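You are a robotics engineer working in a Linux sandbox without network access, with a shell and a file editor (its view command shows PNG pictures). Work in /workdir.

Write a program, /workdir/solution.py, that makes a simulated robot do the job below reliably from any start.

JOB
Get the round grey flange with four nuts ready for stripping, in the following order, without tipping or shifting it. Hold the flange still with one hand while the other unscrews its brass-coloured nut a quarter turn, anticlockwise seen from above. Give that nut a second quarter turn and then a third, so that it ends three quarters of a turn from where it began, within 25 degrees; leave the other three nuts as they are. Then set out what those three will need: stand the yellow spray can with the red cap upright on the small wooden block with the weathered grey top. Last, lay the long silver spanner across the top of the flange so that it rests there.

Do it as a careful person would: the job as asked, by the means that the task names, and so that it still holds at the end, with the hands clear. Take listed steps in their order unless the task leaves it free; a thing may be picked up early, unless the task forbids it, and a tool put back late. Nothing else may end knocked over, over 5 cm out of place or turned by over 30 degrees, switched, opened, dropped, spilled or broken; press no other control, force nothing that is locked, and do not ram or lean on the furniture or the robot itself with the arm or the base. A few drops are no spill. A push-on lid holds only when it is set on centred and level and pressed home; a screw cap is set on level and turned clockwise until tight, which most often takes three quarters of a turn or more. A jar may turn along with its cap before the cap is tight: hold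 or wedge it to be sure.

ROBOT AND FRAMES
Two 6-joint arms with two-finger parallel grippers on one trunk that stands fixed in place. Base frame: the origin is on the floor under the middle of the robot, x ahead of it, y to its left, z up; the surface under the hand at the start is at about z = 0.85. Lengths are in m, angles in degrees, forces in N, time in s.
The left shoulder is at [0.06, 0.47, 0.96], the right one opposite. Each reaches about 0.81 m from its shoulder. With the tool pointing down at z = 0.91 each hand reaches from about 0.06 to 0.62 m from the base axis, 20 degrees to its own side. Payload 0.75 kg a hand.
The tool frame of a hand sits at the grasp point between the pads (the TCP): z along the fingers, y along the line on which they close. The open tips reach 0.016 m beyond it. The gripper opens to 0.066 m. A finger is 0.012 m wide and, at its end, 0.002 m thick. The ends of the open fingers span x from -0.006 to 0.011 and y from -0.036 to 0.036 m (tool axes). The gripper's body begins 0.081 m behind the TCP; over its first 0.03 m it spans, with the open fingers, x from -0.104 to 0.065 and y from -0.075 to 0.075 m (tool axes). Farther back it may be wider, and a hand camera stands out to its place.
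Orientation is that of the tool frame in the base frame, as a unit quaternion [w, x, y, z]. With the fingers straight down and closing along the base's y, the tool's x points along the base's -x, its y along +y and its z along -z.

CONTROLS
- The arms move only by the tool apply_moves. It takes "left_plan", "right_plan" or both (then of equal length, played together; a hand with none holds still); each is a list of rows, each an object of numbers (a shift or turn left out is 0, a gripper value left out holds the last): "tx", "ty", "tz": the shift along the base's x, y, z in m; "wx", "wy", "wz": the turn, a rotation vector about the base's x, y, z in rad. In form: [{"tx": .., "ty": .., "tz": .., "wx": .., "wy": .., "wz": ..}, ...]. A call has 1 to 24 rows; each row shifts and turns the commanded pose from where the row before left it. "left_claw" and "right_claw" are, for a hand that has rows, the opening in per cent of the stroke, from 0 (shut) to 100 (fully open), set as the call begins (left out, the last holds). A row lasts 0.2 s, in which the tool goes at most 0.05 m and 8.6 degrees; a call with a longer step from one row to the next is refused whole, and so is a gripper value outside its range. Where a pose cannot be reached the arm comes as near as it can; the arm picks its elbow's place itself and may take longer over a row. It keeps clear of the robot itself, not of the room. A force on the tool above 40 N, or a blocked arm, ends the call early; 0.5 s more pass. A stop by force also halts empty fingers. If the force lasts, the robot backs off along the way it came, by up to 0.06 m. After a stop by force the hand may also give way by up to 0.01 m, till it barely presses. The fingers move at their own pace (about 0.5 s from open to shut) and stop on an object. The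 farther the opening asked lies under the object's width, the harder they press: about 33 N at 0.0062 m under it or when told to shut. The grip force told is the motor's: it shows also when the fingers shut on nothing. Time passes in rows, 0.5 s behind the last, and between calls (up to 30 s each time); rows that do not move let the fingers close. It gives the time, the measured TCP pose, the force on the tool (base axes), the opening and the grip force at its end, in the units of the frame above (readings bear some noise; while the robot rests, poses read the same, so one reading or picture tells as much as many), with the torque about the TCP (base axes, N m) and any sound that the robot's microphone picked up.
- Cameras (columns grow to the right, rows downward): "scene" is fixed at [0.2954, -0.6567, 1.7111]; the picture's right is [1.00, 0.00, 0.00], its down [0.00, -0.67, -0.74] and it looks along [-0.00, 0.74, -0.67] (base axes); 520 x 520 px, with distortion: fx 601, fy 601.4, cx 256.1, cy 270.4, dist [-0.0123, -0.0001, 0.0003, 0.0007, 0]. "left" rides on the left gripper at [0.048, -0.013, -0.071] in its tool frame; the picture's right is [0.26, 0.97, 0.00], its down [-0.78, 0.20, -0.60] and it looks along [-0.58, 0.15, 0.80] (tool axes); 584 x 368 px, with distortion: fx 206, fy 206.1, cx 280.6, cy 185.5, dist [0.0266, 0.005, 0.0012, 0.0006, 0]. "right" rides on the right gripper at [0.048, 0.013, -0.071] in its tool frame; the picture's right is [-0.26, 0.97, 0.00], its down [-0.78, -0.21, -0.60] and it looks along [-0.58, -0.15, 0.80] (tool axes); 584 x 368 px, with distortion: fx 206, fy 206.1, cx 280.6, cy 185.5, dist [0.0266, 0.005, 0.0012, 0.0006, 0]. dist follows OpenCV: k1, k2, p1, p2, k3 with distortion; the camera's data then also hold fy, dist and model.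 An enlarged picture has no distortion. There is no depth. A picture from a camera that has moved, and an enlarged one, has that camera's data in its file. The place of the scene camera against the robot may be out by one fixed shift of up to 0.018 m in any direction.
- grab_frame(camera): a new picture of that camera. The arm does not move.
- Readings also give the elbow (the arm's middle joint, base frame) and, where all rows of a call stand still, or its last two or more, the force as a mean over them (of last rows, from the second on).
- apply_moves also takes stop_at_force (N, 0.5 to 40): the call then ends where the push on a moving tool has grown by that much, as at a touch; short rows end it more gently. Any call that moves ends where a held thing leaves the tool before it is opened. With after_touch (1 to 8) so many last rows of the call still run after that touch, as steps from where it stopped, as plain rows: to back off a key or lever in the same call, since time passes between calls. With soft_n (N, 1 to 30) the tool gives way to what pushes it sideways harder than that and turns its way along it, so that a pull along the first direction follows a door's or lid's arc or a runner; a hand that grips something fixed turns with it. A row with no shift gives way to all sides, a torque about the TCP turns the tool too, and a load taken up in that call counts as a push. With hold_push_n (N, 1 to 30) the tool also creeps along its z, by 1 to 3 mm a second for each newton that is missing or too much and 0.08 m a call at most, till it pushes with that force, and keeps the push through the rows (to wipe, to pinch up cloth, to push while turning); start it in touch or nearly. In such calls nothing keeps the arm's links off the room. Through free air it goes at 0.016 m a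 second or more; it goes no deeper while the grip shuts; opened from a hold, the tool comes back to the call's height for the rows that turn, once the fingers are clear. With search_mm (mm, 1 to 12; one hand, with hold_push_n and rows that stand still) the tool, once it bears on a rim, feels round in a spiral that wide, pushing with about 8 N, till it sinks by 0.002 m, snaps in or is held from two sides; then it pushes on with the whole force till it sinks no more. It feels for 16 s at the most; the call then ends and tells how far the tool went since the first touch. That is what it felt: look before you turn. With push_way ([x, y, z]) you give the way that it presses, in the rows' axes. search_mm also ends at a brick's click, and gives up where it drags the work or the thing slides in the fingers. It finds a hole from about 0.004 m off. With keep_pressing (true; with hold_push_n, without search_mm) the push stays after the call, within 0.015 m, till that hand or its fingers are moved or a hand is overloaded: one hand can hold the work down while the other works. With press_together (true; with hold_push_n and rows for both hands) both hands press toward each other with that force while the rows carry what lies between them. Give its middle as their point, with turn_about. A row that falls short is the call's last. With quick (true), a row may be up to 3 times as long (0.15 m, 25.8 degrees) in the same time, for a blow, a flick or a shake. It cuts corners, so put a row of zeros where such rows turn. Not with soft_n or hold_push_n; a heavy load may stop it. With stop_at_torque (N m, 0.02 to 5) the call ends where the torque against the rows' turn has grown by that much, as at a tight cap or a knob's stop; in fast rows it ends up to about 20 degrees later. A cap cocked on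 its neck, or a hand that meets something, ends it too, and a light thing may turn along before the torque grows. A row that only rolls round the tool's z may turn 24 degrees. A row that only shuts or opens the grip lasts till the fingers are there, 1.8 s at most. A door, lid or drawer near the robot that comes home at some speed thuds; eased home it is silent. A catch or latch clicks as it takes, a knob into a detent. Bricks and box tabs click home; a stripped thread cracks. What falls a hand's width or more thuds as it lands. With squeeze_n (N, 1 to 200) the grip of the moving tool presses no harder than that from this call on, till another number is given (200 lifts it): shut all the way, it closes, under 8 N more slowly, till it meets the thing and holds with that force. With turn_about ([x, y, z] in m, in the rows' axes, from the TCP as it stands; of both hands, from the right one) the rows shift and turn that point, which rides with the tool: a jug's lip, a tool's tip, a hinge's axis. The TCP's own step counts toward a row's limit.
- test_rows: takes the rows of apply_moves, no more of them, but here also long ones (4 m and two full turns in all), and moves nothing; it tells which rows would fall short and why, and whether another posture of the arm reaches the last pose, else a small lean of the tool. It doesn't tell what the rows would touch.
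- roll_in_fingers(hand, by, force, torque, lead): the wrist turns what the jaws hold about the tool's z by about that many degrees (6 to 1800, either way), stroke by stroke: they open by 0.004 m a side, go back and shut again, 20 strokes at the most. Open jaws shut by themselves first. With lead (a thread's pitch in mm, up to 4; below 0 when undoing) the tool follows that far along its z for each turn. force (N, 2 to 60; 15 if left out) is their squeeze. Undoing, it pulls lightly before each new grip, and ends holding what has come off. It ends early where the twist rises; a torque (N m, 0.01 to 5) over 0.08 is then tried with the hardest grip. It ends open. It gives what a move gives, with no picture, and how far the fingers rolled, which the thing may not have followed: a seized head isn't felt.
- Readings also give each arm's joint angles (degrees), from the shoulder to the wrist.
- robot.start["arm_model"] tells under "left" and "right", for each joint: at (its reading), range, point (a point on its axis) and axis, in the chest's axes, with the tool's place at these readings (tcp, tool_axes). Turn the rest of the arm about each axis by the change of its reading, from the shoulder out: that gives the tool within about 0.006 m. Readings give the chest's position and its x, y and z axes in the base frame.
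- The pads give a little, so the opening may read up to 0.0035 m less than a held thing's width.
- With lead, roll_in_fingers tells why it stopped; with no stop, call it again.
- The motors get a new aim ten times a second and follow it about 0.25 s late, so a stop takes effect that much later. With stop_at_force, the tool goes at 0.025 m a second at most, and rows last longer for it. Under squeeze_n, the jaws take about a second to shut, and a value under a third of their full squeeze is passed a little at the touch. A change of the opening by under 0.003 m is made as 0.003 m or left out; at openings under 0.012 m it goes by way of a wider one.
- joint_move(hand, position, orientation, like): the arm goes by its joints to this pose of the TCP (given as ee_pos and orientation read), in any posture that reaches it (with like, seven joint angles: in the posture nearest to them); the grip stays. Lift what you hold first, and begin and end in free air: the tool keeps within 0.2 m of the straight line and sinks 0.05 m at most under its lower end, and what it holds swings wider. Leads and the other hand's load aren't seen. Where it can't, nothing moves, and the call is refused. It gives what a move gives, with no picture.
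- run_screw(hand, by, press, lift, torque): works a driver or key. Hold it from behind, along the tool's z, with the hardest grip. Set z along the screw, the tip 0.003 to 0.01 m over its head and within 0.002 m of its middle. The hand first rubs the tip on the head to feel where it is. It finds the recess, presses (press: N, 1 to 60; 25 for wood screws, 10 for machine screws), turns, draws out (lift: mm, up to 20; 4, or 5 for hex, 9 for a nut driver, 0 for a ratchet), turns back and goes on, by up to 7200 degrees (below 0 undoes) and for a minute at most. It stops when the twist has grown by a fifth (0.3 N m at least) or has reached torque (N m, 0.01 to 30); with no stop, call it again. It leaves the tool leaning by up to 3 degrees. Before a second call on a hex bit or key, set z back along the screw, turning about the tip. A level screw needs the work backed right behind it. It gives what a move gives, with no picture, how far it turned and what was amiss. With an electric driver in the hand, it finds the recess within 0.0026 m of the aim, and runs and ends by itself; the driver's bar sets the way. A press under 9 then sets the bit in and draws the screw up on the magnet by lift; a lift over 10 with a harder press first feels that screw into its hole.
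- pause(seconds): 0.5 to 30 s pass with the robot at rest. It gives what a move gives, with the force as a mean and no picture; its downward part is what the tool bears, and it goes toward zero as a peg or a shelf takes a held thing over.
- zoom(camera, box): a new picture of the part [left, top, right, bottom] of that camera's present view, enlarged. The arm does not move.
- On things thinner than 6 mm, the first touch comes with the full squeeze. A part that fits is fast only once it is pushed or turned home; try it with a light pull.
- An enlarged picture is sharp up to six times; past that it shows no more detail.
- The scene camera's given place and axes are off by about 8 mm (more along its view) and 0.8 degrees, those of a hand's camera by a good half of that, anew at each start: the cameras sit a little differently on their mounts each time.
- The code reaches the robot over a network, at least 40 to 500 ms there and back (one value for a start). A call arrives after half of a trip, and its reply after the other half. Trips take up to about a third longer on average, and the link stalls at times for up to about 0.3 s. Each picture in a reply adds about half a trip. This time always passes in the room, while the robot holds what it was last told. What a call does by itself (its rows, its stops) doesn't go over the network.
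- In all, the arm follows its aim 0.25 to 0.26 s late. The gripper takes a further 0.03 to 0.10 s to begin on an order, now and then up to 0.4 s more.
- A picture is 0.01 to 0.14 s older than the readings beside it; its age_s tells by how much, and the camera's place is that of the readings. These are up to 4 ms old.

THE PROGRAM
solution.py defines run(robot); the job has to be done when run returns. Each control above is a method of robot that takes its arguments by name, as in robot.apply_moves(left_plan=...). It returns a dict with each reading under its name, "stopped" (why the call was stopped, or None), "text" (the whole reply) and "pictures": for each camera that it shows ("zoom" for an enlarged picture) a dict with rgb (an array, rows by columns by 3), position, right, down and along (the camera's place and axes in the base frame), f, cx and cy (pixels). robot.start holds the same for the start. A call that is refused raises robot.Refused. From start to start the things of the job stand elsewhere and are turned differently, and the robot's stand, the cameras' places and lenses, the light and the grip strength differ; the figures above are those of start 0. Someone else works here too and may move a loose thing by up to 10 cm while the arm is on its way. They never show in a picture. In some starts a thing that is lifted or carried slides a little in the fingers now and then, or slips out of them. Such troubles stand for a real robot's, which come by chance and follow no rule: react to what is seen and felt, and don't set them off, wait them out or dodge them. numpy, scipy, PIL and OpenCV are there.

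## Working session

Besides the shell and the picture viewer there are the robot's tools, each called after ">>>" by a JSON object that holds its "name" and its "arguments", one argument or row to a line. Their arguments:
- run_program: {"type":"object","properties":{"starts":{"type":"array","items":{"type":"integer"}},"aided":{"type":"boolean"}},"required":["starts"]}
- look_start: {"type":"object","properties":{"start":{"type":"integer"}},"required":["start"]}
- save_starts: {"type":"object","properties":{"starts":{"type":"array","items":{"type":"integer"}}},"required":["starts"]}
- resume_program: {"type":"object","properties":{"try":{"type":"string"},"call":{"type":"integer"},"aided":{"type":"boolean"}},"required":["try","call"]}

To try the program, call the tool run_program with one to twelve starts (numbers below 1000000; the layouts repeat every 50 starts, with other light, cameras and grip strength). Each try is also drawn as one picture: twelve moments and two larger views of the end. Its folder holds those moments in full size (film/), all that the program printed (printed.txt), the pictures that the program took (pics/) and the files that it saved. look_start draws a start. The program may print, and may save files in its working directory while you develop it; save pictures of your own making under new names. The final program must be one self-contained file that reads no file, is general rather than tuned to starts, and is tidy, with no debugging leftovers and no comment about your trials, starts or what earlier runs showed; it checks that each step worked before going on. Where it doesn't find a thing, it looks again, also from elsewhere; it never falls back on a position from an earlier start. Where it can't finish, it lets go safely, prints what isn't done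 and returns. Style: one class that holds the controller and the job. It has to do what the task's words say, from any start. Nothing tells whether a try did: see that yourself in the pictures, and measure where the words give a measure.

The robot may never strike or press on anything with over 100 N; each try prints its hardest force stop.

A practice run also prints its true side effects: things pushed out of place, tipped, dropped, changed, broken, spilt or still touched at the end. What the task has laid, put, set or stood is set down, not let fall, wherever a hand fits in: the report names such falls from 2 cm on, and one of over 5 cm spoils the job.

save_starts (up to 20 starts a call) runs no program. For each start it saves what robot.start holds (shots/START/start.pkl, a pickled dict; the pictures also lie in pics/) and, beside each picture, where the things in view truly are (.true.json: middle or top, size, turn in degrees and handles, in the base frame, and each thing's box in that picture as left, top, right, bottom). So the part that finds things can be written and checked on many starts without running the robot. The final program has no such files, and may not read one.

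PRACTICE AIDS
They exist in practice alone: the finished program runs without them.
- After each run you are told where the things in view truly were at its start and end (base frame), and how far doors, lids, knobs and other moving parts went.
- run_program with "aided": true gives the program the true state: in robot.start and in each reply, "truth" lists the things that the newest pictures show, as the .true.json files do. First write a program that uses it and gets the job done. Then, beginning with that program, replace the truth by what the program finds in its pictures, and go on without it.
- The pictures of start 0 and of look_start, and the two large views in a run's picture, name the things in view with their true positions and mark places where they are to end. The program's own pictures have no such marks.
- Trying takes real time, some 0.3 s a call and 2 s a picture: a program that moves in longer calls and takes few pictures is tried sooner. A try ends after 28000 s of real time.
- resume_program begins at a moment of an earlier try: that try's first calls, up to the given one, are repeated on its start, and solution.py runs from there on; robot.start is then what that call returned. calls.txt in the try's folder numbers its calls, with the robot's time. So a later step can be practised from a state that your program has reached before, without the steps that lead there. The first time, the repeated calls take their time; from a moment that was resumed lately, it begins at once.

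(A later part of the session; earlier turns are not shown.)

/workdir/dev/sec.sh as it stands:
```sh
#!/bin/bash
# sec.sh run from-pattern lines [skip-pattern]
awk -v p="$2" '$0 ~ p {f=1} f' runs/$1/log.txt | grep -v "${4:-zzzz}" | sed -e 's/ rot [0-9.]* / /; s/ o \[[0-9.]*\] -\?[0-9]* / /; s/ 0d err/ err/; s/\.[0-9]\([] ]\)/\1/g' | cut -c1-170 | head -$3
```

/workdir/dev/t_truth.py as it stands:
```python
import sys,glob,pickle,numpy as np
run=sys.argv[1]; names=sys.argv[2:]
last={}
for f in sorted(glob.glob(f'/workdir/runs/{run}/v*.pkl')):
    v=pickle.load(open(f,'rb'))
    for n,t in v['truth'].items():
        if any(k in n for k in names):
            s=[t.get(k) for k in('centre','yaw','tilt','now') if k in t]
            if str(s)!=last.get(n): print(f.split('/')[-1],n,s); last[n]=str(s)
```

>>> {"name": "run_program", "arguments": {
  "starts": [0,1,2,3,4,7],
  "aided": true
}}

```text
start 0: the program ran to its end; ended at 857 s after 435 calls; force stops 0; side effects: none; picture: runs/012_start0/film.png
truly, at the start (base frame, m): bolted pipe flange middle [0.567, 0.163, 0.867], turned -118.0 degrees; brass flange nut middle [0.619, 0.179, 0.896], turned to 1080.0 degrees (shut 0.0, open 1440.0); rust remover middle [0.29, -0.157, 0.967], turned -124.0 degrees; weathered block middle [0.377, -0.007, 0.87], turned 68.0 degrees; bench spanner middle [0.397, 0.29, 0.853], turned -76.0 degrees; black flange nut middle [0.515, 0.147, 0.891], turned to -0.0 degrees (shut 0.0, open 1440.0); impact wrench socket middle [0.568, -0.622, 1.087], turned to 0.0 degrees (shut 0.0, open 360.0); zinc flange nut middle [0.551, 0.215, 0.891], turned to -0.0 degrees (shut 0.0, open 1440.0); first brass screw middle [0.54, -0.35, 0.931], slid to 0.0 (shut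 0.0, open 0.029); trigger middle [0.641, -0.516, 1.029], slid to -0.0 (shut 0.0, open 0.008); rusty flange nut middle [0.583, 0.111, 0.891], turned to -0.0 degrees (shut 0.0, open 1440.0); outer nail middle [0.54, -0.03, 0.93], slid to 0.0 (shut 0.0, open 0.03); nut collar middle [0.583, 0.111, 0.885], slid to -0.0 (shut -0.001, open 0.009); second brass screw middle [0.54, -0.27, 0.931], slid to 0.0 (shut 0.0, open 0.029); trigger middle [0.641, -0.624, 1.029], slid to -0.0 (shut 0.0, open 0.008); cordless riveter middle [0.65, -0.515, 1.012], turned -179.0 degrees
truly, at the end (base frame, m): bolted pipe flange middle [0.568, 0.163, 0.867], turned -118.0 degrees; brass flange nut middle [0.619, 0.179, 0.898], turned to 1350.0 degrees (shut 0.0, open 1440.0); rust remover middle [0.357, -0.02, 1.008], turned -120.0 degrees; weathered block middle [0.356, -0.011, 0.87], turned 75.0 degrees; bench spanner middle [0.573, 0.162, 0.887], turned -28.0 degrees; impact wrench socket middle [0.568, -0.622, 1.087], turned to 0.0 degrees (shut 0.0, open 360.0); impact driver chuck middle [0.606, -0.732, 1.087], turned to 0.0 degrees (shut 0.0, open 360.0); bracket with rivet middle [0.53, 0.39, 0.885], turned 90.0 degrees; trigger middle [0.641, -0.624, 1.029], slid to -0.0 (shut 0.0, open 0.008); zinc flange nut middle [0.551, 0.215, 0.891], turned to -0.0 degrees (shut 0.0, open 1440.0); impact wrench middle [0.666, -0.625, 1.019], turned 178.0 degrees; nut collar middle [0.551, 0.215, 0.885], slid to -0.0 (shut -0.001, open 0.009); cordless drill chuck middle [0.586, -0.838, 1.087], turned to 0.0 degrees (shut 0.0, open 360.0); first brass screw middle [0.54, -0.35, 0.931], slid to 0.0 (shut 0.0, open 0.029); cordless riveter middle [0.65, -0.515, 1.012], turned -179.0 degrees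; trigger middle [0.641, -0.734, 1.029], slid to -0.0 (shut 0.0, open 0.008)
truly, parts that move: brass flange nut turns from 0 (shut) to 1440 (open) degrees: 1080 at the start, 1080 to 1350 on the way, 1350 at the end; black flange nut turns from 0 (shut) to 1440 (open) degrees: -0 at the start, -0 to -0 on the way, -0 at the end; impact wrench socket turns from 0 (shut) to 360 (open) degrees: 0 at the start, 0 to 0 on the way, 0 at the end; zinc flange nut turns from 0 (shut) to 1440 (open) degrees: -0 at the start, -0 to -0 on the way, -0 at the end; first brass screw slides from 0 (shut) to 29 (open) mm: 0 at the start, 0 to 0 on the way, 0 at the end; trigger slides from 0 (shut) to 8 (open) mm: -0 at the start, -0 to -0 on the way, -0 at the end; rusty flange nut turns from 0 (shut) to 1440 (open) degrees: -0 at the start, -0 to -0 on the way, -0 at the end; outer nail slides from 0 (shut) to 30 (open) mm: 0 at the start, 0 to 0 on the way, 0 at the end
Trouble: the right hand missed the flange's top.
Trouble: the right hand missed the flange's top.
Trouble: the right hand has lost its hold.
Trouble: the right hand has lost its hold.
Trouble: the block does not show.
Trouble: the can is not on the block.
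Done: the nut is turned by 273 degrees, the can and the spanner are set out.

start 1: the program ran to its end; ended at 341 s after 221 calls; force stops 0; side effects: none; picture: runs/012_start1/film.png
truly, at the start (base frame, m): bolted pipe flange middle [0.533, 0.185, 0.867], turned -87.0 degrees; brass flange nut middle [0.569, 0.225, 0.896], turned to 1080.0 degrees (shut 0.0, open 1440.0); rust remover middle [0.421, -0.227, 0.967], turned 75.0 degrees; weathered block middle [0.294, -0.062, 0.87], turned -178.0 degrees; bench spanner middle [0.36, 0.46, 0.853], turned 115.0 degrees; zinc flange nut middle [0.493, 0.221, 0.891], turned to -0.0 degrees (shut 0.0, open 1440.0); nut collar middle [0.493, 0.221, 0.885], slid to -0.0 (shut -0.001, open 0.009); black flange nut middle [0.497, 0.145, 0.891], turned to -0.0 degrees (shut 0.0, open 1440.0); outer nail middle [0.54, -0.03, 0.93], slid to 0.0 (shut 0.0, open 0.03); inner nail middle [0.54, -0.1, 0.93], slid to 0.0 (shut 0.0, open 0.03); nut collar middle [0.569, 0.225, 0.89], slid to 0.0053 (shut -0.001, open 0.009); bracket with rivet middle [0.53, 0.39, 0.885], turned 90.0 degrees; rusty flange nut middle [0.573, 0.149, 0.891], turned to -0.0 degrees (shut 0.0, open 1440.0); pine trial beam middle [0.54, -0.19, 0.885], turned 90.0 degrees; second brass screw middle [0.54, -0.27, 0.931], slid to 0.0 (shut 0.0, open 0.029); first brass screw middle [0.54, -0.35, 0.931], slid to 0.0 (shut 0.0, open 0.029)
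truly, at the end (base frame, m): bolted pipe flange middle [0.533, 0.185, 0.867], turned -87.0 degrees; brass flange nut middle [0.568, 0.226, 0.898], turned to 1347.5 degrees (shut 0.0, open 1440.0); rust remover middle [0.294, -0.064, 1.008], turned 100.0 degrees; weathered block middle [0.294, -0.062, 0.87], turned -178.0 degrees; bench spanner middle [0.537, 0.187, 0.887], turned -178.0 degrees; impact wrench socket middle [0.568, -0.622, 1.087], turned to 0.0 degrees (shut 0.0, open 360.0); impact driver chuck middle [0.606, -0.732, 1.087], turned to 0.0 degrees (shut 0.0, open 360.0); zinc flange nut middle [0.492, 0.221, 0.891], turned to -0.0 degrees (shut 0.0, open 1440.0); nut collar middle [0.492, 0.221, 0.885], slid to -0.0 (shut -0.001, open 0.009); bracket with rivet middle [0.53, 0.39, 0.885], turned 90.0 degrees; trigger middle [0.641, -0.624, 1.029], slid to -0.0 (shut 0.0, open 0.008); impact wrench middle [0.666, -0.625, 1.019], turned 178.0 degrees; black flange nut middle [0.497, 0.145, 0.891], turned to -0.0 degrees (shut 0.0, open 1440.0); nut collar middle [0.568, 0.226, 0.892], slid to 0.0066 (shut -0.001, open 0.009); cordless drill chuck middle [0.586, -0.838, 1.087], turned to 0.0 degrees (shut 0.0, open 360.0); first brass screw middle [0.54, -0.35, 0.931], slid to 0.0 (shut 0.0, open 0.029)
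truly, parts that move: brass flange nut turns from 0 (shut) to 1440 (open) degrees: 1080 at the start, 1078.9 to 1347.5 on the way, 1347.5 at the end; zinc flange nut turns from 0 (shut) to 1440 (open) degrees: -0 at the start, -0 to -0 on the way, -0 at the end; nut collar slides from -1 (shut) to 9 (open) mm: -0 at the start, -0 to 6.6 on the way, 6.6 at the end; black flange nut turns from 0 (shut) to 1440 (open) degrees: -0 at the start, -0 to -0 on the way, -0 at the end; outer nail slides from 0 (shut) to 30 (open) mm: 0 at the start, 0 to 0 on the way, 0 at the end; inner nail slides from 0 (shut) to 30 (open) mm: 0 at the start, 0 to 0 on the way, 0 at the end; rusty flange nut turns from 0 (shut) to 1440 (open) degrees: -0 at the start, -0 to -0 on the way, -0 at the end; second brass screw slides from 0 (shut) to 29 (open) mm: 0 at the start, 0 to 0 on the way, 0 at the end
Done: the nut is turned by 270 degrees, the can and the spanner are set out.

start 2: the program ran to its end; ended at 359 s after 224 calls; force stops 0; side effects: none; picture: runs/012_start2/film.png
truly, at the start (base frame, m): bolted pipe flange middle [0.49, 0.148, 0.867], turned -120.0 degrees; brass flange nut middle [0.542, 0.162, 0.896], turned to 1080.0 degrees (shut 0.0, open 1440.0); rust remover middle [0.335, -0.303, 0.967], turned -4.0 degrees; weathered block middle [0.262, -0.039, 0.87], turned -119.0 degrees; bench spanner middle [0.304, 0.401, 0.853], turned 50.0 degrees; black flange nut middle [0.438, 0.134, 0.891], turned to -0.0 degrees (shut 0.0, open 1440.0); nut collar middle [0.438, 0.134, 0.885], slid to -0.0 (shut -0.001, open 0.009); zinc flange nut middle [0.476, 0.2, 0.891], turned to -0.0 degrees (shut 0.0, open 1440.0); nut collar middle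 [0.476, 0.2, 0.885], slid to -0.0 (shut -0.001, open 0.009); outer nail middle [0.54, -0.03, 0.93], slid to 0.0 (shut 0.0, open 0.03); inner nail middle [0.54, -0.1, 0.93], slid to 0.0 (shut 0.0, open 0.03); rusty flange nut middle [0.504, 0.096, 0.891], turned to -0.0 degrees (shut 0.0, open 1440.0); nut collar middle [0.504, 0.096, 0.885], slid to -0.0 (shut -0.001, open 0.009); nut collar middle [0.542, 0.162, 0.89], slid to 0.0053 (shut -0.001, open 0.009); black screw middle [0.54, -0.19, 0.902], slid to 0.029 (shut 0.0, open 0.029); pine trial beam middle [0.54, -0.19, 0.885], turned 90.0 degrees
truly, at the end (base frame, m): bolted pipe flange middle [0.486, 0.151, 0.867], turned -117.0 degrees; brass flange nut middle [0.537, 0.168, 0.898], turned to 1347.6 degrees (shut 0.0, open 1440.0); rust remover middle [0.259, -0.04, 1.008], turned 33.0 degrees; weathered block middle [0.262, -0.039, 0.87], turned -119.0 degrees; bench spanner middle [0.493, 0.15, 0.887], turned -27.0 degrees; impact wrench socket middle [0.568, -0.622, 1.087], turned to 0.0 degrees (shut 0.0, open 360.0); impact driver chuck middle [0.606, -0.732, 1.087], turned to 0.0 degrees (shut 0.0, open 360.0); trigger middle [0.641, -0.516, 1.029], slid to -0.0 (shut 0.0, open 0.008); trigger middle [0.641, -0.624, 1.029], slid to -0.0 (shut 0.0, open 0.008); zinc flange nut middle [0.469, 0.203, 0.891], turned to -0.0 degrees (shut 0.0, open 1440.0); nut collar middle [0.469, 0.203, 0.885], slid to -0.0 (shut -0.001, open 0.009); bracket with rivet middle [0.53, 0.39, 0.885], turned 90.0 degrees; impact wrench middle [0.666, -0.625, 1.019], turned 178.0 degrees; black flange nut middle [0.434, 0.134, 0.891], turned to -0.0 degrees (shut 0.0, open 1440.0); first brass screw middle [0.54, -0.35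, 0.931], slid to 0.0 (shut 0.0, open 0.029); nut collar middle [0.434, 0.134, 0.885], slid to -0.0 (shut -0.001, open 0.009)
truly, parts that move: brass flange nut turns from 0 (shut) to 1440 (open) degrees: 1080 at the start, 1080 to 1347.6 on the way, 1347.6 at the end; black flange nut turns from 0 (shut) to 1440 (open) degrees: -0 at the start, -0 to -0 on the way, -0 at the end; nut collar slides from -1 (shut) to 9 (open) mm: -0 at the start, -0 to 6.6 on the way, -0 at the end; zinc flange nut turns from 0 (shut) to 1440 (open) degrees: -0 at the start, -0 to -0 on the way, -0 at the end; outer nail slides from 0 (shut) to 30 (open) mm: 0 at the start, 0 to 0 on the way, 0 at the end; inner nail slides from 0 (shut) to 30 (open) mm: 0 at the start, 0 to 0 on the way, 0 at the end; rusty flange nut turns from 0 (shut) to 1440 (open) degrees: -0 at the start, -0 to -0 on the way, -0 at the end; black screw slides from 0 (shut) to 29 (open) mm: 29 at the start, 29 to 29 on the way, 29 at the end
Done: the nut is turned by 266 degrees, the can and the spanner are set out.

start 3: the program ran to its end; ended at 324 s after 215 calls; force stops 0; side effects: none; picture: runs/012_start3/film.png
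truly, at the start (base frame, m): bolted pipe flange middle [0.458, 0.18, 0.867], turned -172.0 degrees; brass flange nut middle [0.501, 0.148, 0.896], turned to 1080.0 degrees (shut 0.0, open 1440.0); rust remover middle [0.332, -0.282, 0.967], turned -149.0 degrees; weathered block middle [0.395, -0.028, 0.87], turned 136.0 degrees; bench spanner middle [0.318, 0.445, 0.853], turned 162.0 degrees; black flange nut middle [0.415, 0.212, 0.891], turned to -0.0 degrees (shut 0.0, open 1440.0); nut collar middle [0.415, 0.212, 0.885], slid to -0.0 (shut -0.001, open 0.009); rusty flange nut middle [0.426, 0.137, 0.891], turned to -0.0 degrees (shut 0.0, open 1440.0); zinc flange nut middle [0.49, 0.223, 0.891], turned to -0.0 degrees (shut 0.0, open 1440.0); nut collar middle [0.426, 0.137, 0.885], slid to -0.0 (shut -0.001, open 0.009); nut collar middle [0.49, 0.223, 0.885], slid to -0.0 (shut -0.001, open 0.009); impact wrench socket middle [0.568, -0.572, 1.087], turned to 0.0 degrees (shut 0.0, open 360.0); nut collar middle [0.501, 0.148, 0.89], slid to 0.0053 (shut -0.001, open 0.009); trigger middle [0.641, -0.466, 1.029], slid to -0.0 (shut 0.0, open 0.008); first brass screw middle [0.54, -0.3, 0.931], slid to 0.0 (shut 0.0, open 0.029); bracket with rivet middle [0.53, 0.44, 0.885], turned 90.0 degrees
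truly, at the end (base frame, m): bolted pipe flange middle [0.458, 0.181, 0.867], turned -171.0 degrees; brass flange nut middle [0.502, 0.149, 0.898], turned to 1349.1 degrees (shut 0.0, open 1440.0); rust remover middle [0.397, -0.026, 1.008], turned -130.0 degrees; weathered block middle [0.395, -0.028, 0.87], turned 136.0 degrees; bench spanner middle [0.465, 0.182, 0.887], turned -171.0 degrees; impact wrench socket middle [0.568, -0.572, 1.087], turned to 0.0 degrees (shut 0.0, open 360.0); impact driver chuck middle [0.606, -0.682, 1.087], turned to 0.0 degrees (shut 0.0, open 360.0); black flange nut middle [0.414, 0.213, 0.891], turned to -0.0 degrees (shut 0.0, open 1440.0); nut collar middle [0.414, 0.213, 0.885], slid to -0.0 (shut -0.001, open 0.009); trigger middle [0.641, -0.574, 1.029], slid to -0.0 (shut 0.0, open 0.008); zinc flange nut middle [0.49, 0.225, 0.891], turned to -0.0 degrees (shut 0.0, open 1440.0); cordless drill chuck middle [0.586, -0.788, 1.087], turned to 0.0 degrees (shut 0.0, open 360.0); nut collar middle [0.49, 0.225, 0.885], slid to -0.0 (shut -0.001, open 0.009); trigger middle [0.641, -0.684, 1.029], slid to -0.0 (shut 0.0, open 0.008); bracket with rivet middle [0.53, 0.44, 0.885], turned 90.0 degrees; impact wrench middle [0.666, -0.575, 1.019], turned 178.0 degrees
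truly, parts that move: brass flange nut turns from 0 (shut) to 1440 (open) degrees: 1080 at the start, 1079.7 to 1349.1 on the way, 1349.1 at the end; black flange nut turns from 0 (shut) to 1440 (open) degrees: -0 at the start, -0 to -0 on the way, -0 at the end; nut collar slides from -1 (shut) to 9 (open) mm: -0 at the start, -0 to 6.6 on the way, -0 at the end; rusty flange nut turns from 0 (shut) to 1440 (open) degrees: -0 at the start, -0 to -0 on the way, -0 at the end; zinc flange nut turns from 0 (shut) to 1440 (open) degrees: -0 at the start, -0 to -0 on the way, -0 at the end; impact wrench socket turns from 0 (shut) to 360 (open) degrees: 0 at the start, 0 to 0 on the way, 0 at the end; trigger slides from 0 (shut) to 8 (open) mm: -0 at the start, -0 to -0 on the way, -0 at the end; first brass screw slides from 0 (shut) to 29 (open) mm: 0 at the start, 0 to 0 on the way, 0 at the end
Trouble: the spanner slipped out.
Done: the nut is turned by 269 degrees, the can and the spanner are set out.

start 4: the program ran to its end; ended at 312 s after 207 calls; force stops 0; side effects: none; picture: runs/012_start4/film.png
truly, at the start (base frame, m): bolted pipe flange middle [0.499, 0.142, 0.867], turned 112.0 degrees; brass flange nut middle [0.478, 0.092, 0.896], turned to 1080.0 degrees (shut 0.0, open 1440.0); rust remover middle [0.43, -0.318, 0.967], turned -88.0 degrees; weathered block middle [0.266, -0.09, 0.87], turned -43.0 degrees; bench spanner middle [0.324, 0.424, 0.853], turned 115.0 degrees; rusty flange nut middle [0.449, 0.163, 0.891], turned to -0.0 degrees (shut 0.0, open 1440.0); nut collar middle [0.449, 0.163, 0.885], slid to -0.0 (shut -0.001, open 0.009); nut collar middle [0.478, 0.092, 0.89], slid to 0.0053 (shut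 -0.001, open 0.009); black flange nut middle [0.52, 0.192, 0.891], turned to -0.0 degrees (shut 0.0, open 1440.0); outer nail middle [0.54, -0.03, 0.93], slid to 0.0 (shut 0.0, open 0.03); inner nail middle [0.54, -0.1, 0.93], slid to 0.0 (shut 0.0, open 0.03); zinc flange nut middle [0.549, 0.121, 0.891], turned to -0.0 degrees (shut 0.0, open 1440.0); black screw middle [0.54, -0.19, 0.902], slid to 0.029 (shut 0.0, open 0.029); pine trial beam middle [0.54, -0.19, 0.885], turned 90.0 degrees; second brass screw middle [0.54, -0.27, 0.931], slid to 0.0 (shut 0.0, open 0.029); bracket with rivet middle [0.53, 0.39, 0.885], turned 90.0 degrees
truly, at the end (base frame, m): bolted pipe flange middle [0.499, 0.142, 0.867], turned 112.0 degrees; brass flange nut middle [0.479, 0.092, 0.898], turned to 1350.8 degrees (shut 0.0, open 1440.0); rust remover middle [0.272, -0.091, 1.008], turned -54.0 degrees; weathered block middle [0.266, -0.09, 0.87], turned -43.0 degrees; bench spanner middle [0.503, 0.144, 0.887], turned -157.0 degrees; impact wrench socket middle [0.569, -0.622, 1.087], turned to 0.0 degrees (shut 0.0, open 360.0); impact driver chuck middle [0.606, -0.731, 1.087], turned to 0.0 degrees (shut 0.0, open 360.0); trigger middle [0.642, -0.624, 1.029], slid to -0.0 (shut 0.0, open 0.008); rusty flange nut middle [0.449, 0.163, 0.891], turned to -0.0 degrees (shut 0.0, open 1440.0); bracket with rivet middle [0.53, 0.39, 0.885], turned 90.0 degrees; nut collar middle [0.449, 0.163, 0.885], slid to -0.0 (shut -0.001, open 0.009); impact wrench middle [0.666, -0.625, 1.019], turned 178.0 degrees; cordless drill chuck middle [0.587, -0.838, 1.087], turned to 0.0 degrees (shut 0.0, open 360.0); first brass screw middle [0.54, -0.35, 0.931], slid to 0.0 (shut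 0.0, open 0.029); trigger middle [0.642, -0.733, 1.029], slid to -0.0 (shut 0.0, open 0.008); black flange nut middle [0.52, 0.192, 0.891], turned to -0.0 degrees (shut 0.0, open 1440.0)
truly, parts that move: brass flange nut turns from 0 (shut) to 1440 (open) degrees: 1080 at the start, 1079.9 to 1350.8 on the way, 1350.8 at the end; rusty flange nut turns from 0 (shut) to 1440 (open) degrees: -0 at the start, -0 to -0 on the way, -0 at the end; nut collar slides from -1 (shut) to 9 (open) mm: -0 at the start, -0 to 6.6 on the way, -0 at the end; black flange nut turns from 0 (shut) to 1440 (open) degrees: -0 at the start, -0 to -0 on the way, -0 at the end; outer nail slides from 0 (shut) to 30 (open) mm: 0 at the start, 0 to 0 on the way, 0 at the end; inner nail slides from 0 (shut) to 30 (open) mm: 0 at the start, 0 to 0 on the way, 0 at the end; zinc flange nut turns from 0 (shut) to 1440 (open) degrees: -0 at the start, -0 to -0 on the way, -0 at the end; black screw slides from 0 (shut) to 29 (open) mm: 29 at the start, 29 to 29 on the way, 29 at the end
Done: the nut is turned by 268 degrees, the can and the spanner are set out.

start 7: the program ran to its end; ended at 609 s after 329 calls; force stops 0; side effects: none; picture: runs/012_start7/film.png
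truly, at the start (base frame, m): bolted pipe flange middle [0.553, 0.119, 0.867], turned 90.0 degrees; brass flange nut middle [0.515, 0.081, 0.896], turned to 1080.0 degrees (shut 0.0, open 1440.0); rust remover middle [0.42, -0.241, 0.967], turned -78.0 degrees; weathered block middle [0.396, -0.09, 0.87], turned -46.0 degrees; bench spanner middle [0.318, 0.364, 0.853], turned -7.0 degrees; rusty flange nut middle [0.515, 0.157, 0.891], turned to -0.0 degrees (shut 0.0, open 1440.0); inner nail middle [0.54, -0.1, 0.93], slid to 0.0 (shut 0.0, open 0.03); outer nail middle [0.54, -0.03, 0.93], slid to 0.0 (shut 0.0, open 0.03); nut collar middle [0.515, 0.081, 0.89], slid to 0.0053 (shut -0.001, open 0.009); black screw middle [0.54, -0.19, 0.902], slid to 0.029 (shut 0.0, open 0.029); pine trial beam middle [0.54, -0.19, 0.885], turned 90.0 degrees; second brass screw middle [0.54, -0.27, 0.931], slid to 0.0 (shut 0.0, open 0.029); black flange nut middle [0.591, 0.157, 0.891], turned to -0.0 degrees (shut 0.0, open 1440.0); zinc flange nut middle [0.591, 0.081, 0.891], turned to -0.0 degrees (shut 0.0, open 1440.0); bracket with rivet middle [0.53, 0.39, 0.885], turned 90.0 degrees; first brass screw middle [0.54, -0.35, 0.931], slid to 0.0 (shut 0.0, open 0.029)
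truly, at the end (base frame, m): bolted pipe flange middle [0.551, 0.119, 0.867], turned 88.0 degrees; brass flange nut middle [0.512, 0.082, 0.898], turned to 1349.9 degrees (shut 0.0, open 1440.0); rust remover middle [0.396, -0.104, 1.008], turned -48.0 degrees; weathered block middle [0.396, -0.09, 0.87], turned -46.0 degrees; bench spanner middle [0.318, 0.364, 0.853], turned -7.0 degrees; impact wrench socket middle [0.568, -0.622, 1.087], turned to 0.0 degrees (shut 0.0, open 360.0); impact driver chuck middle [0.606, -0.732, 1.087], turned to 0.0 degrees (shut 0.0, open 360.0); trigger middle [0.641, -0.516, 1.029], slid to -0.0 (shut 0.0, open 0.008); trigger middle [0.641, -0.624, 1.029], slid to -0.0 (shut 0.0, open 0.008); bracket with rivet middle [0.53, 0.39, 0.885], turned 90.0 degrees; impact wrench middle [0.666, -0.625, 1.019], turned 178.0 degrees; first brass screw middle [0.54, -0.35, 0.931], slid to 0.0 (shut 0.0, open 0.029); cordless riveter middle [0.65, -0.515, 1.012], turned -179.0 degrees; cordless drill chuck middle [0.586, -0.838, 1.087], turned to 0.0 degrees (shut 0.0, open 360.0); trigger middle [0.641, -0.734, 1.029], slid to -0.0 (shut 0.0, open 0.008); direction switch middle [0.662, -0.741, 1.051], slid to 0.006 (shut -0.006, open 0.006)
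truly, parts that move: brass flange nut turns from 0 (shut) to 1440 (open) degrees: 1080 at the start, 1080 to 1349.9 on the way, 1349.9 at the end; rusty flange nut turns from 0 (shut) to 1440 (open) degrees: -0 at the start, -0 to -0 on the way, -0 at the end; inner nail slides from 0 (shut) to 30 (open) mm: 0 at the start, 0 to 0 on the way, 0 at the end; outer nail slides from 0 (shut) to 30 (open) mm: 0 at the start, 0 to 0 on the way, 0 at the end; nut collar slides from -1 (shut) to 9 (open) mm: 5.3 at the start, -0 to 6.6 on the way, -0 at the end; black screw slides from 0 (shut) to 29 (open) mm: 29 at the start, 29 to 29 on the way, 29 at the end; second brass screw slides from 0 (shut) to 29 (open) mm: 0 at the start, 0 to 0 on the way, 0 at the end; black flange nut turns from 0 (shut) to 1440 (open) degrees: -0 at the start, -0 to -0 on the way, -0 at the end
Trouble: the can is not on the block.
Trouble: the can is not on the block.
Trouble: the can is not on the block.
Trouble: the can is not on the block.
Trouble: the can is not on the block.
Not done: standing the can on the block, laying the spanner across the flange.
```

```bash
cd /workdir && python3 dev/t_truth.py 012_start0 "pipe flange" "weathered" "rust rem" | head -40; grep -n "==\|!!!" runs/012_start0/log.txt | grep -v stroke | tr '\n' ' '; echo; dev/sec.sh 012_start0 "== turn_nut" 130 "^  v\|settle\|face_brass\|fit_nut"
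```

```text
v000_left.pkl bolted pipe flange [[0.567, 0.163, 0.867], -118.0, 0]
v000_left.pkl rust remover [[0.29, -0.157, 0.967], -124.0, 0]
v000_left.pkl weathered block [[0.377, -0.007, 0.87], 68.0, 0]
v041_right.pkl rust remover [[0.368, -0.228, 0.968], -140.0, 0]
v059_scene.pkl weathered block [[0.371, -0.008, 0.87], 68.0, 0]
v089_scene.pkl weathered block [[0.366, -0.01, 0.87], 70.0, 0]
v127_left.pkl weathered block [[0.365, -0.01, 0.87], 70.0, 0]
v137_scene.pkl weathered block [[0.361, -0.011, 0.87], 72.0, 0]
v209_left.pkl bolted pipe flange [[0.568, 0.163, 0.867], -118.0, 0]
v209_left.pkl weathered block [[0.357, -0.011, 0.87], 74.0, 0]
v219_scene.pkl weathered block [[0.356, -0.011, 0.87], 75.0, 0]
v340_scene.pkl rust remover [[0.344, -0.005, 1.04], -118.0, 1]
v343_scene.pkl rust remover [[0.351, -0.035, 1.04], -117.0, 3]
v347_scene.pkl rust remover [[0.35, -0.038, 1.008], -118.0, 2]
v356_scene.pkl rust remover [[0.365, -0.231, 0.968], -140.0, 0]
v373_scene.pkl rust remover [[0.341, -0.006, 1.022], -120.0, 1]
v376_scene.pkl rust remover [[0.355, -0.03, 1.04], -120.0, 2]
v380_scene.pkl rust remover [[0.355, -0.03, 1.008], -120.0, 2]
v385_scene.pkl rust remover [[0.357, -0.016, 1.008], -120.0, 2]
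v390_scene.pkl rust remover [[0.357, -0.02, 1.008], -120.0, 0]
5:== turn_nut 56:== set_can_aside 57:== pick_can 74:== carry_can 80:== put_down 90:== hold_flange 112:!!! Trouble: the right hand missed the flange's top. 113:== withdraw 119:== turn_nut 160:== hold_flange 182:!!! Trouble: the right hand missed the flange's top. 183:== withdraw 189:== turn_nut 230:== hold_flange 287:!!! Trouble: the right hand has lost its hold. 288:== withdraw 298:== turn_nut 339:== hold_flange 450:!!! Trouble: the right hand has lost its hold. 451:== withdraw 461:== turn_nut 502:== hold_flange 663:== withdraw 671:== stand_can 677:== pick_can 694:== carry_can 718:!!! Trouble: the block does not show. 719:== withdraw 720:== put_back 724:== put_down 731:== stand_can 737:== pick_can 755:== carry_can 789:== put_down 793:== withdraw 800:!!! Trouble: the can is not on the block. 801:== withdraw 802:== stand_can 808:== withdraw 809:== lay_spanner 819:== pick_spanner 870:== put_down 875:== withdraw 888:== withdraw 889:!!! Done: the nut is turned by 273 degrees, the can and the spanner are set out. 
== turn_nut
  > locate (flange, 0.8) -> ([557 182 847] yaw 0 tilt 0.2)
  > fit (([558 182 847] yaw 0 tilt 0.5), 0.9532, 1) moved [0 0 -0]
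  > locate (can, 0.8) -> None
  > locate (block, 0.8) -> ([367 10 850] yaw 67 tilt 0.5)
  > locate (spanner, 0.8) -> ([386 311 850] yaw -75 tilt 0.2)
  > locate (beam, 0.8) -> ([531 -172 849] yaw 90 tilt 0.1)
#3 t11 L13 [306 379 1160] cmd [-1 201 36] 23d err [2 -1 0] F [11 -5 8] gap 66 0N 
#4 t14 R13 [306 -558 1157] cmd [3 -88 1] 22d err [2 0 -2] F [10 -2 9] gap 66 0N 
  > locate (can, 0.8) -> ([280 -135 848] yaw 0 tilt 0.8)
#6 t17 L13 [491 222 1019] cmd [191 -162 -139] 10d err [-6 5 -0] F [-15 9 -5] gap 66 0N 
  > locate (flange, 0.8) -> ([558 185 848] yaw 0 tilt 0.2)
  > fit (([558 182 850] yaw 0 tilt 0.5), 0.9559, 1) moved [0 -2 1]
  > locate (can, 0.8) -> ([280 -135 848] yaw 0 tilt 0.8)
  > locate (block, 0.8) -> ([368 11 849] yaw 67 tilt 0.6)
  > locate (spanner, 0.8) -> ([387 309 850] yaw -75 tilt 0.3)
  > locate (beam, 0.8) -> ([531 -172 849] yaw 90 tilt 0.1)
  > locate (flange, 4) -> ([571 163 846] yaw -0 tilt 2.6)
  > level (left, 17.55) -> ([568 162 850] yaw 17 tilt 0.0)
     skew [-2 0 2] rise [3]
#12 t28 L13 [312 374 1157] cmd [-186 158 136] 8d err [7 -7 1] F [11 -5 9] gap 66 0N 
#13 t34 R24 [469 -55 1027] cmd [168 507 -126] 68d err [-5 -3 -3] F [-13 -14 -4] gap 66 0N 
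#14 t36 R7 [445 10 1017] cmd [-25 63 -11] 6d err [2 1 1] F [-15 -18 -7] gap 66 0N 
  > locate (flange, 4) -> ([583 164 852] yaw -0 tilt 1.5)
  > level (right, 17.55) -> ([569 171 850] yaw 17 tilt 0.0)
     skew [0 1 3] rise [2]
  > plan_hold () -> (0.9136, ([-68 -36 49] yaw 134 tilt 127.3), [ -7.2265 -15.7748], -119.8)
#17 t72 R24 [241 -215 1148] cmd [-206 -230 130] 9d err [2 4 0] F [8 9 7] gap 66 0N 
#18 t72 R1 [241 -216 1148] cmd [0 0 0] err [-0 -0 -0] F [7 10 7] gap 66 0N 
  > locate (can, 2) -> ([301 -152 845] yaw 0 tilt 0.9)
  > plan_hold () -> (3.434, ([-79 -21 48] yaw 143 tilt 114.2), [ -7.4922 -15.2121], -178.8)
  > plan_aside () -> [ 0.3723 -0.2228  0.85  ]
== set_can_aside
== pick_can
#20 t103 R1 right_claw=100 [239 -218 1148] cmd [0 0 0] err [-2 -2 0] F [3 4 1] gap 66 0N 
#21 t107 R13 [245 -223 1150] cmd [8 -5 -0] 2d err [-1 0 2] F [-2 0 -1] gap 66 0N 
  > locate (can, 2) -> ([301 -152 847] yaw 0 tilt 0.9)
#23 t110 R13 [274 -190 1124] cmd [26 31 -20] 15d err [2 1 -4] F [6 8 7] gap 66 0N 
#24 t111 R2 [276 -187 1123] cmd [2 5 -7] err [-0 -3 6] F [3 2 6] gap 66 0N 
  > locate (can, 2) -> ([290 -145 852] yaw 0 tilt 0.8)
#26 t113 R3 [274 -171 1111] cmd [-0 16 -15] 1d err [-1 -0 3] F [0 -3 4] gap 66 0N 
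#27 t114 R2 [275 -169 1104] cmd [1 0 -7] err [-0 1 -0] F [-1 -0 6] gap 66 0N 
#28 t115 R5 [291 -147 1073] cmd [17 22 -29] err [-0 0 -1] F [-3 -1 4] gap 66 0N 
#29 t116 R2 [292 -148 1065] cmd [0 -0 -9] err [-0 -0 1] F [-1 2 8] gap 66 0N 
#30 t118 R1 right_claw=0 [292 -147 1065] cmd [0 0 0] err [0 0 -0] F [-4 -3 2] gap 53 34N 
== carry_can
#31 t119 R4 [293 -148 1081] cmd [0 0 27] 1d err [1 -0 -11] F [-7 -7 -11] gap 53 33N 
#32 t120 R2 [293 -148 1092] cmd [-1 0 11] err [1 -1 -0] F [-4 -6 -12] gap 53 33N 
#33 t124 R13 [370 -220 1097] cmd [78 -74 0] 16d err [-1 2 4] F [2 4 3] gap 53 33N 
== put_down
#34 t126 R10 hold_push_n=2 [371 -221 1083] cmd [0 0 0] err [0 -0 -13] F [3 2 3] gap 53 34N 
#35 t129 R10 hold_push_n=2 [370 -221 1070] cmd [0 0 0] err [-1 -0 -13] F [0 3 4] gap 53 33N 
#36 t131 R10 hold_push_n=2 [371 -220 1065] cmd [0 0 0] err [1 1 -5] F [1 0 2] gap 53 32N 
#37 t134 R10 hold_push_n=2 [371 -220 1065] cmd [0 0 0] err [0 0 -0] F [4 3 11] gap 53 33N 
#38 t135 R1 right_claw=100 [371 -220 1064] cmd [0 0 0] err [-0 -0 -0] F [-1 0 3] gap 66 0N 
#39 t137 R9 [333 -253 1124] cmd [-41 -33 72] 1d err [3 0 -13] F [1 4 -8] gap 66 0N 
#40 t140 R13 [299 -277 1159] cmd [-30 -22 23] 16d err [-3 -2 11] F [-7 -3 -11] gap 66 0N 
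  > locate (can, 2) -> ([379 -228 847] yaw 0 tilt 0.7)
== hold_flange
#42 t142 R1 right_claw=0 [299 -277 1159] cmd [0 0 0] err [0 -0 0] F [-4 -3 -4] gap 0 25N 
#43 t148 R24 [485 43 1086] cmd [184 321 -67] 54d err [2 0 -5] F [-4 -7 1] gap 0 25N 
#44 t153 R22 [508 112 951] cmd [27 67 -129] 8d err [-4 0 -4] F [-16 -23 -1] gap 0 25N 
#45 t154 R3 [515 117 947] cmd [6 3 -4] err [0 1 0] F [-10 -17 1] gap 0 25N 
  > fit (([557 179 859] yaw 17 tilt 2.7), 0.8764, 0.6899) moved [-12 8 9]
  > level (right) -> ([558 175 850] yaw 17 tilt 0.0)
     skew [-1 3 3] rise [-5]
#47 t155 R4 [507 116 905] cmd [-11 2 -14] 3d err [3 -3 -27] F [19 31 -2] gap 0 25N 
#48 t157 R5 [504 118 924] cmd [-3 3 23] err [0 -1 -5] F [-1 -1 -8] gap 0 25N 
  > fit (([557 176 849] yaw 17 tilt 0.1), 0.8279, 0.6692) moved [-1 1 -0]
  > level (right) -> ([557 176 850] yaw 17 tilt 0.0)
     skew [-1 3 3] rise [-5]
#50 t158 R2 [501 120 925] cmd [-1 2 -5] err [-0 -0 6] F [-3 -6 -5] gap 0 25N 
#51 t161 R10 hold_push_n=8 keep_pressing=True [496 114 893] cmd [0 0 0] err [-5 -5 -32] F [15 27 -4] gap 0 25N 
#52 t163 R10 hold_push_n=8 keep_pressing=True [495 109 881] cmd [0 0 0] err [-1 -5 -12] F [13 22 2] gap 0 25N 
#53 t166 R10 hold_push_n=8 keep_pressing=True [497 106 880] cmd [0 0 0] err [2 -3 -0] F [12 17 11] gap 0 25N 
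!!! Trouble: the right hand missed the flange's top.
== withdraw
#54 t168 R9 [489 105 908] cmd [0 0 80] 2d err [-7 -0 -52] F [2 0 -8] gap 0 24N 
#55 t170 R7 [495 111 974] cmd [7 0 52] err [-2 5 14] F [-7 -12 -5] gap 0 25N 
#56 t176 R24 [539 -325 1096] cmd [37 -440 110] 33d err [7 3 11] F [16 7 4] gap 0 25N 
#57 t179 R14 [313 -560 1189] cmd [-228 -229 80] 21d err [1 -4 12] F [7 -2 1] gap 0 24N 
#58 t180 R1 right_claw=100 [312 -560 1189] cmd [0 0 0] err [-1 -0 0] F [5 -4 1] gap 65 0N 
== turn_nut
  > locate (flange, 0.8) -> ([557 178 848] yaw 0 tilt 0.2)
  > fit (([557 176 849] yaw 0 tilt 0.5), 0.9534, 1) moved [0 -2 1]
  > locate (can, 0.8) -> ([358 -213 847] yaw 0 tilt 0.8)
  > locate (block, 0.8) -> ([361 3 849] yaw 68 tilt 0.4)
  > locate (spanner, 0.8) -> ([385 304 850] yaw -75 tilt 0.2)
  > locate (beam, 0.8) -> ([529 -178 849] yaw 90 tilt 0.1)
#61 t191 L13 [493 215 1012] cmd [188 -165 -142] 11d err [-3 3 -3] F [-15 9 -5] gap 66 0N 
  > locate (flange, 0.8) -> ([557 178 848] yaw 0 tilt 0.2)
  > fit (([557 176 850] yaw 0 tilt 0.5), 0.9554, 1) moved [0 -2 2]
  > locate (can, 0.8) -> ([358 -213 847] yaw 0 tilt 0.8)
  > locate (block, 0.8) -> ([361 3 849] yaw 68 tilt 0.5)
  > locate (spanner, 0.8) -> ([385 302 850] yaw -75 tilt 0.3)
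  > locate (beam, 0.8) -> ([529 -178 849] yaw 90 tilt 0.1)
  > locate (flange, 4) -> ([568 161 850] yaw 0 tilt 0.1)
  > level (left, 17.56) -> ([568 161 850] yaw 17 tilt 0.0)
     skew [-2 0 2] rise [3]
#67 t201 L13 [311 374 1158] cmd [-189 166 144] 11d err [7 -6 1] F [7 -5 2] gap 66 0N 
#68 t207 R24 [469 -54 1062] cmd [163 508 -123] 67d err [-5 -2 -4] F [-15 -15 -8] gap 65 0N 
#69 t209 R8 [445 10 1022] cmd [-26 63 -41] 6d err [2 1 1] F [4 4 7] gap 65 0N 
  > locate (flange, 4) -> ([570 164 837] yaw 0 tilt 2.5)
  > level (right, 17.56) -> ([568 171 850] yaw 17 tilt 0.0)
     skew [0 1 3] rise [1]
  > plan_hold () -> (0.7612, ([-69 -34 49] yaw 134 tilt 126.6), [ -6.8992 -15.7228], -121.4)
== hold_flange
#72 t221 R1 right_claw=0 [444 11 1017] cmd [0 0 0] err [-1 0 -5] F [2 2 3] gap 0 26N 
#73 t226 R24 [509 113 964] cmd [65 101 -54] 65d err [-0 0 1] F [-15 -27 -3] gap 0 25N 
#74 t228 R3 [511 118 950] cmd [4 4 -13] err [-1 1 0] F [-10 -19 -0] gap 0 26N 
  > fit (([557 179 859] yaw 17 tilt 2.6), 0.8811, 0.7209) moved [-11 7 9]
  > level (right) -> ([558 175 850] yaw 17 tilt 0.0)
     skew [-1 3 3] rise [-5]
#76 t229 R4 [504 117 906] cmd [-9 2 -16] 3d err [1 -4 -28] F [18 31 -3] gap 0 25N 
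#77 t230 R4 [504 121 948] cmd [-1 4 23] err [1 0 19] F [-10 -20 -3] gap 0 26N 
#78 t232 R3 [502 122 930] cmd [-1 -0 -15] err [0 0 -3] F [10 16 2] gap 0 26N 
  > fit (([556 176 849] yaw 17 tilt 0.1), 0.8471, 0.6846) moved [-1 1 -0]
  > level (right) -> ([556 176 850] yaw 17 tilt 0.0)
     skew [-1 3 3] rise [-5]
#80 t233 R3 [500 122 918] cmd [-1 0 -9] err [-0 0 -2] F [11 18 1] gap 0 26N 
#81 t236 R10 hold_push_n=8 keep_pressing=True [495 119 899] cmd [0 0 0] err [-5 -2 -18] F [8 19 6] gap 0 25N 
#82 t238 R10 hold_push_n=8 keep_pressing=True [496 112 879] cmd [0 0 0] err [1 -7 -20] F [12 17 8] gap 0 26N 
#83 t241 R10 hold_push_n=8 keep_pressing=True [499 110 877] cmd [0 0 0] err [3 -2 -1] F [12 16 12] gap 0 26N 
!!! Trouble: the right hand missed the flange's top.
== withdraw
#84 t243 R10 [489 107 899] cmd [0 0 80] 2d err [-9 -2 -57] F [2 -0 -9] gap 0 26N 
#85 t246 R8 [497 115 986] cmd [9 2 57] err [-2 5 29] F [-12 -22 -4] gap 0 25N 
#86 t251 R24 [557 -270 1077] cmd [51 -391 94] 29d err [8 5 -3] F [16 9 4] gap 0 26N 
#87 t255 R16 [312 -559 1176] cmd [-244 -283 84] 25d err [0 -5 14] F [10 -2 5] gap 0 26N 
#88 t256 R1 right_claw=100 [312 -559 1176] cmd [0 0 0] err [-0 -0 -0] F [10 -4 7] gap 65 0N 
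```

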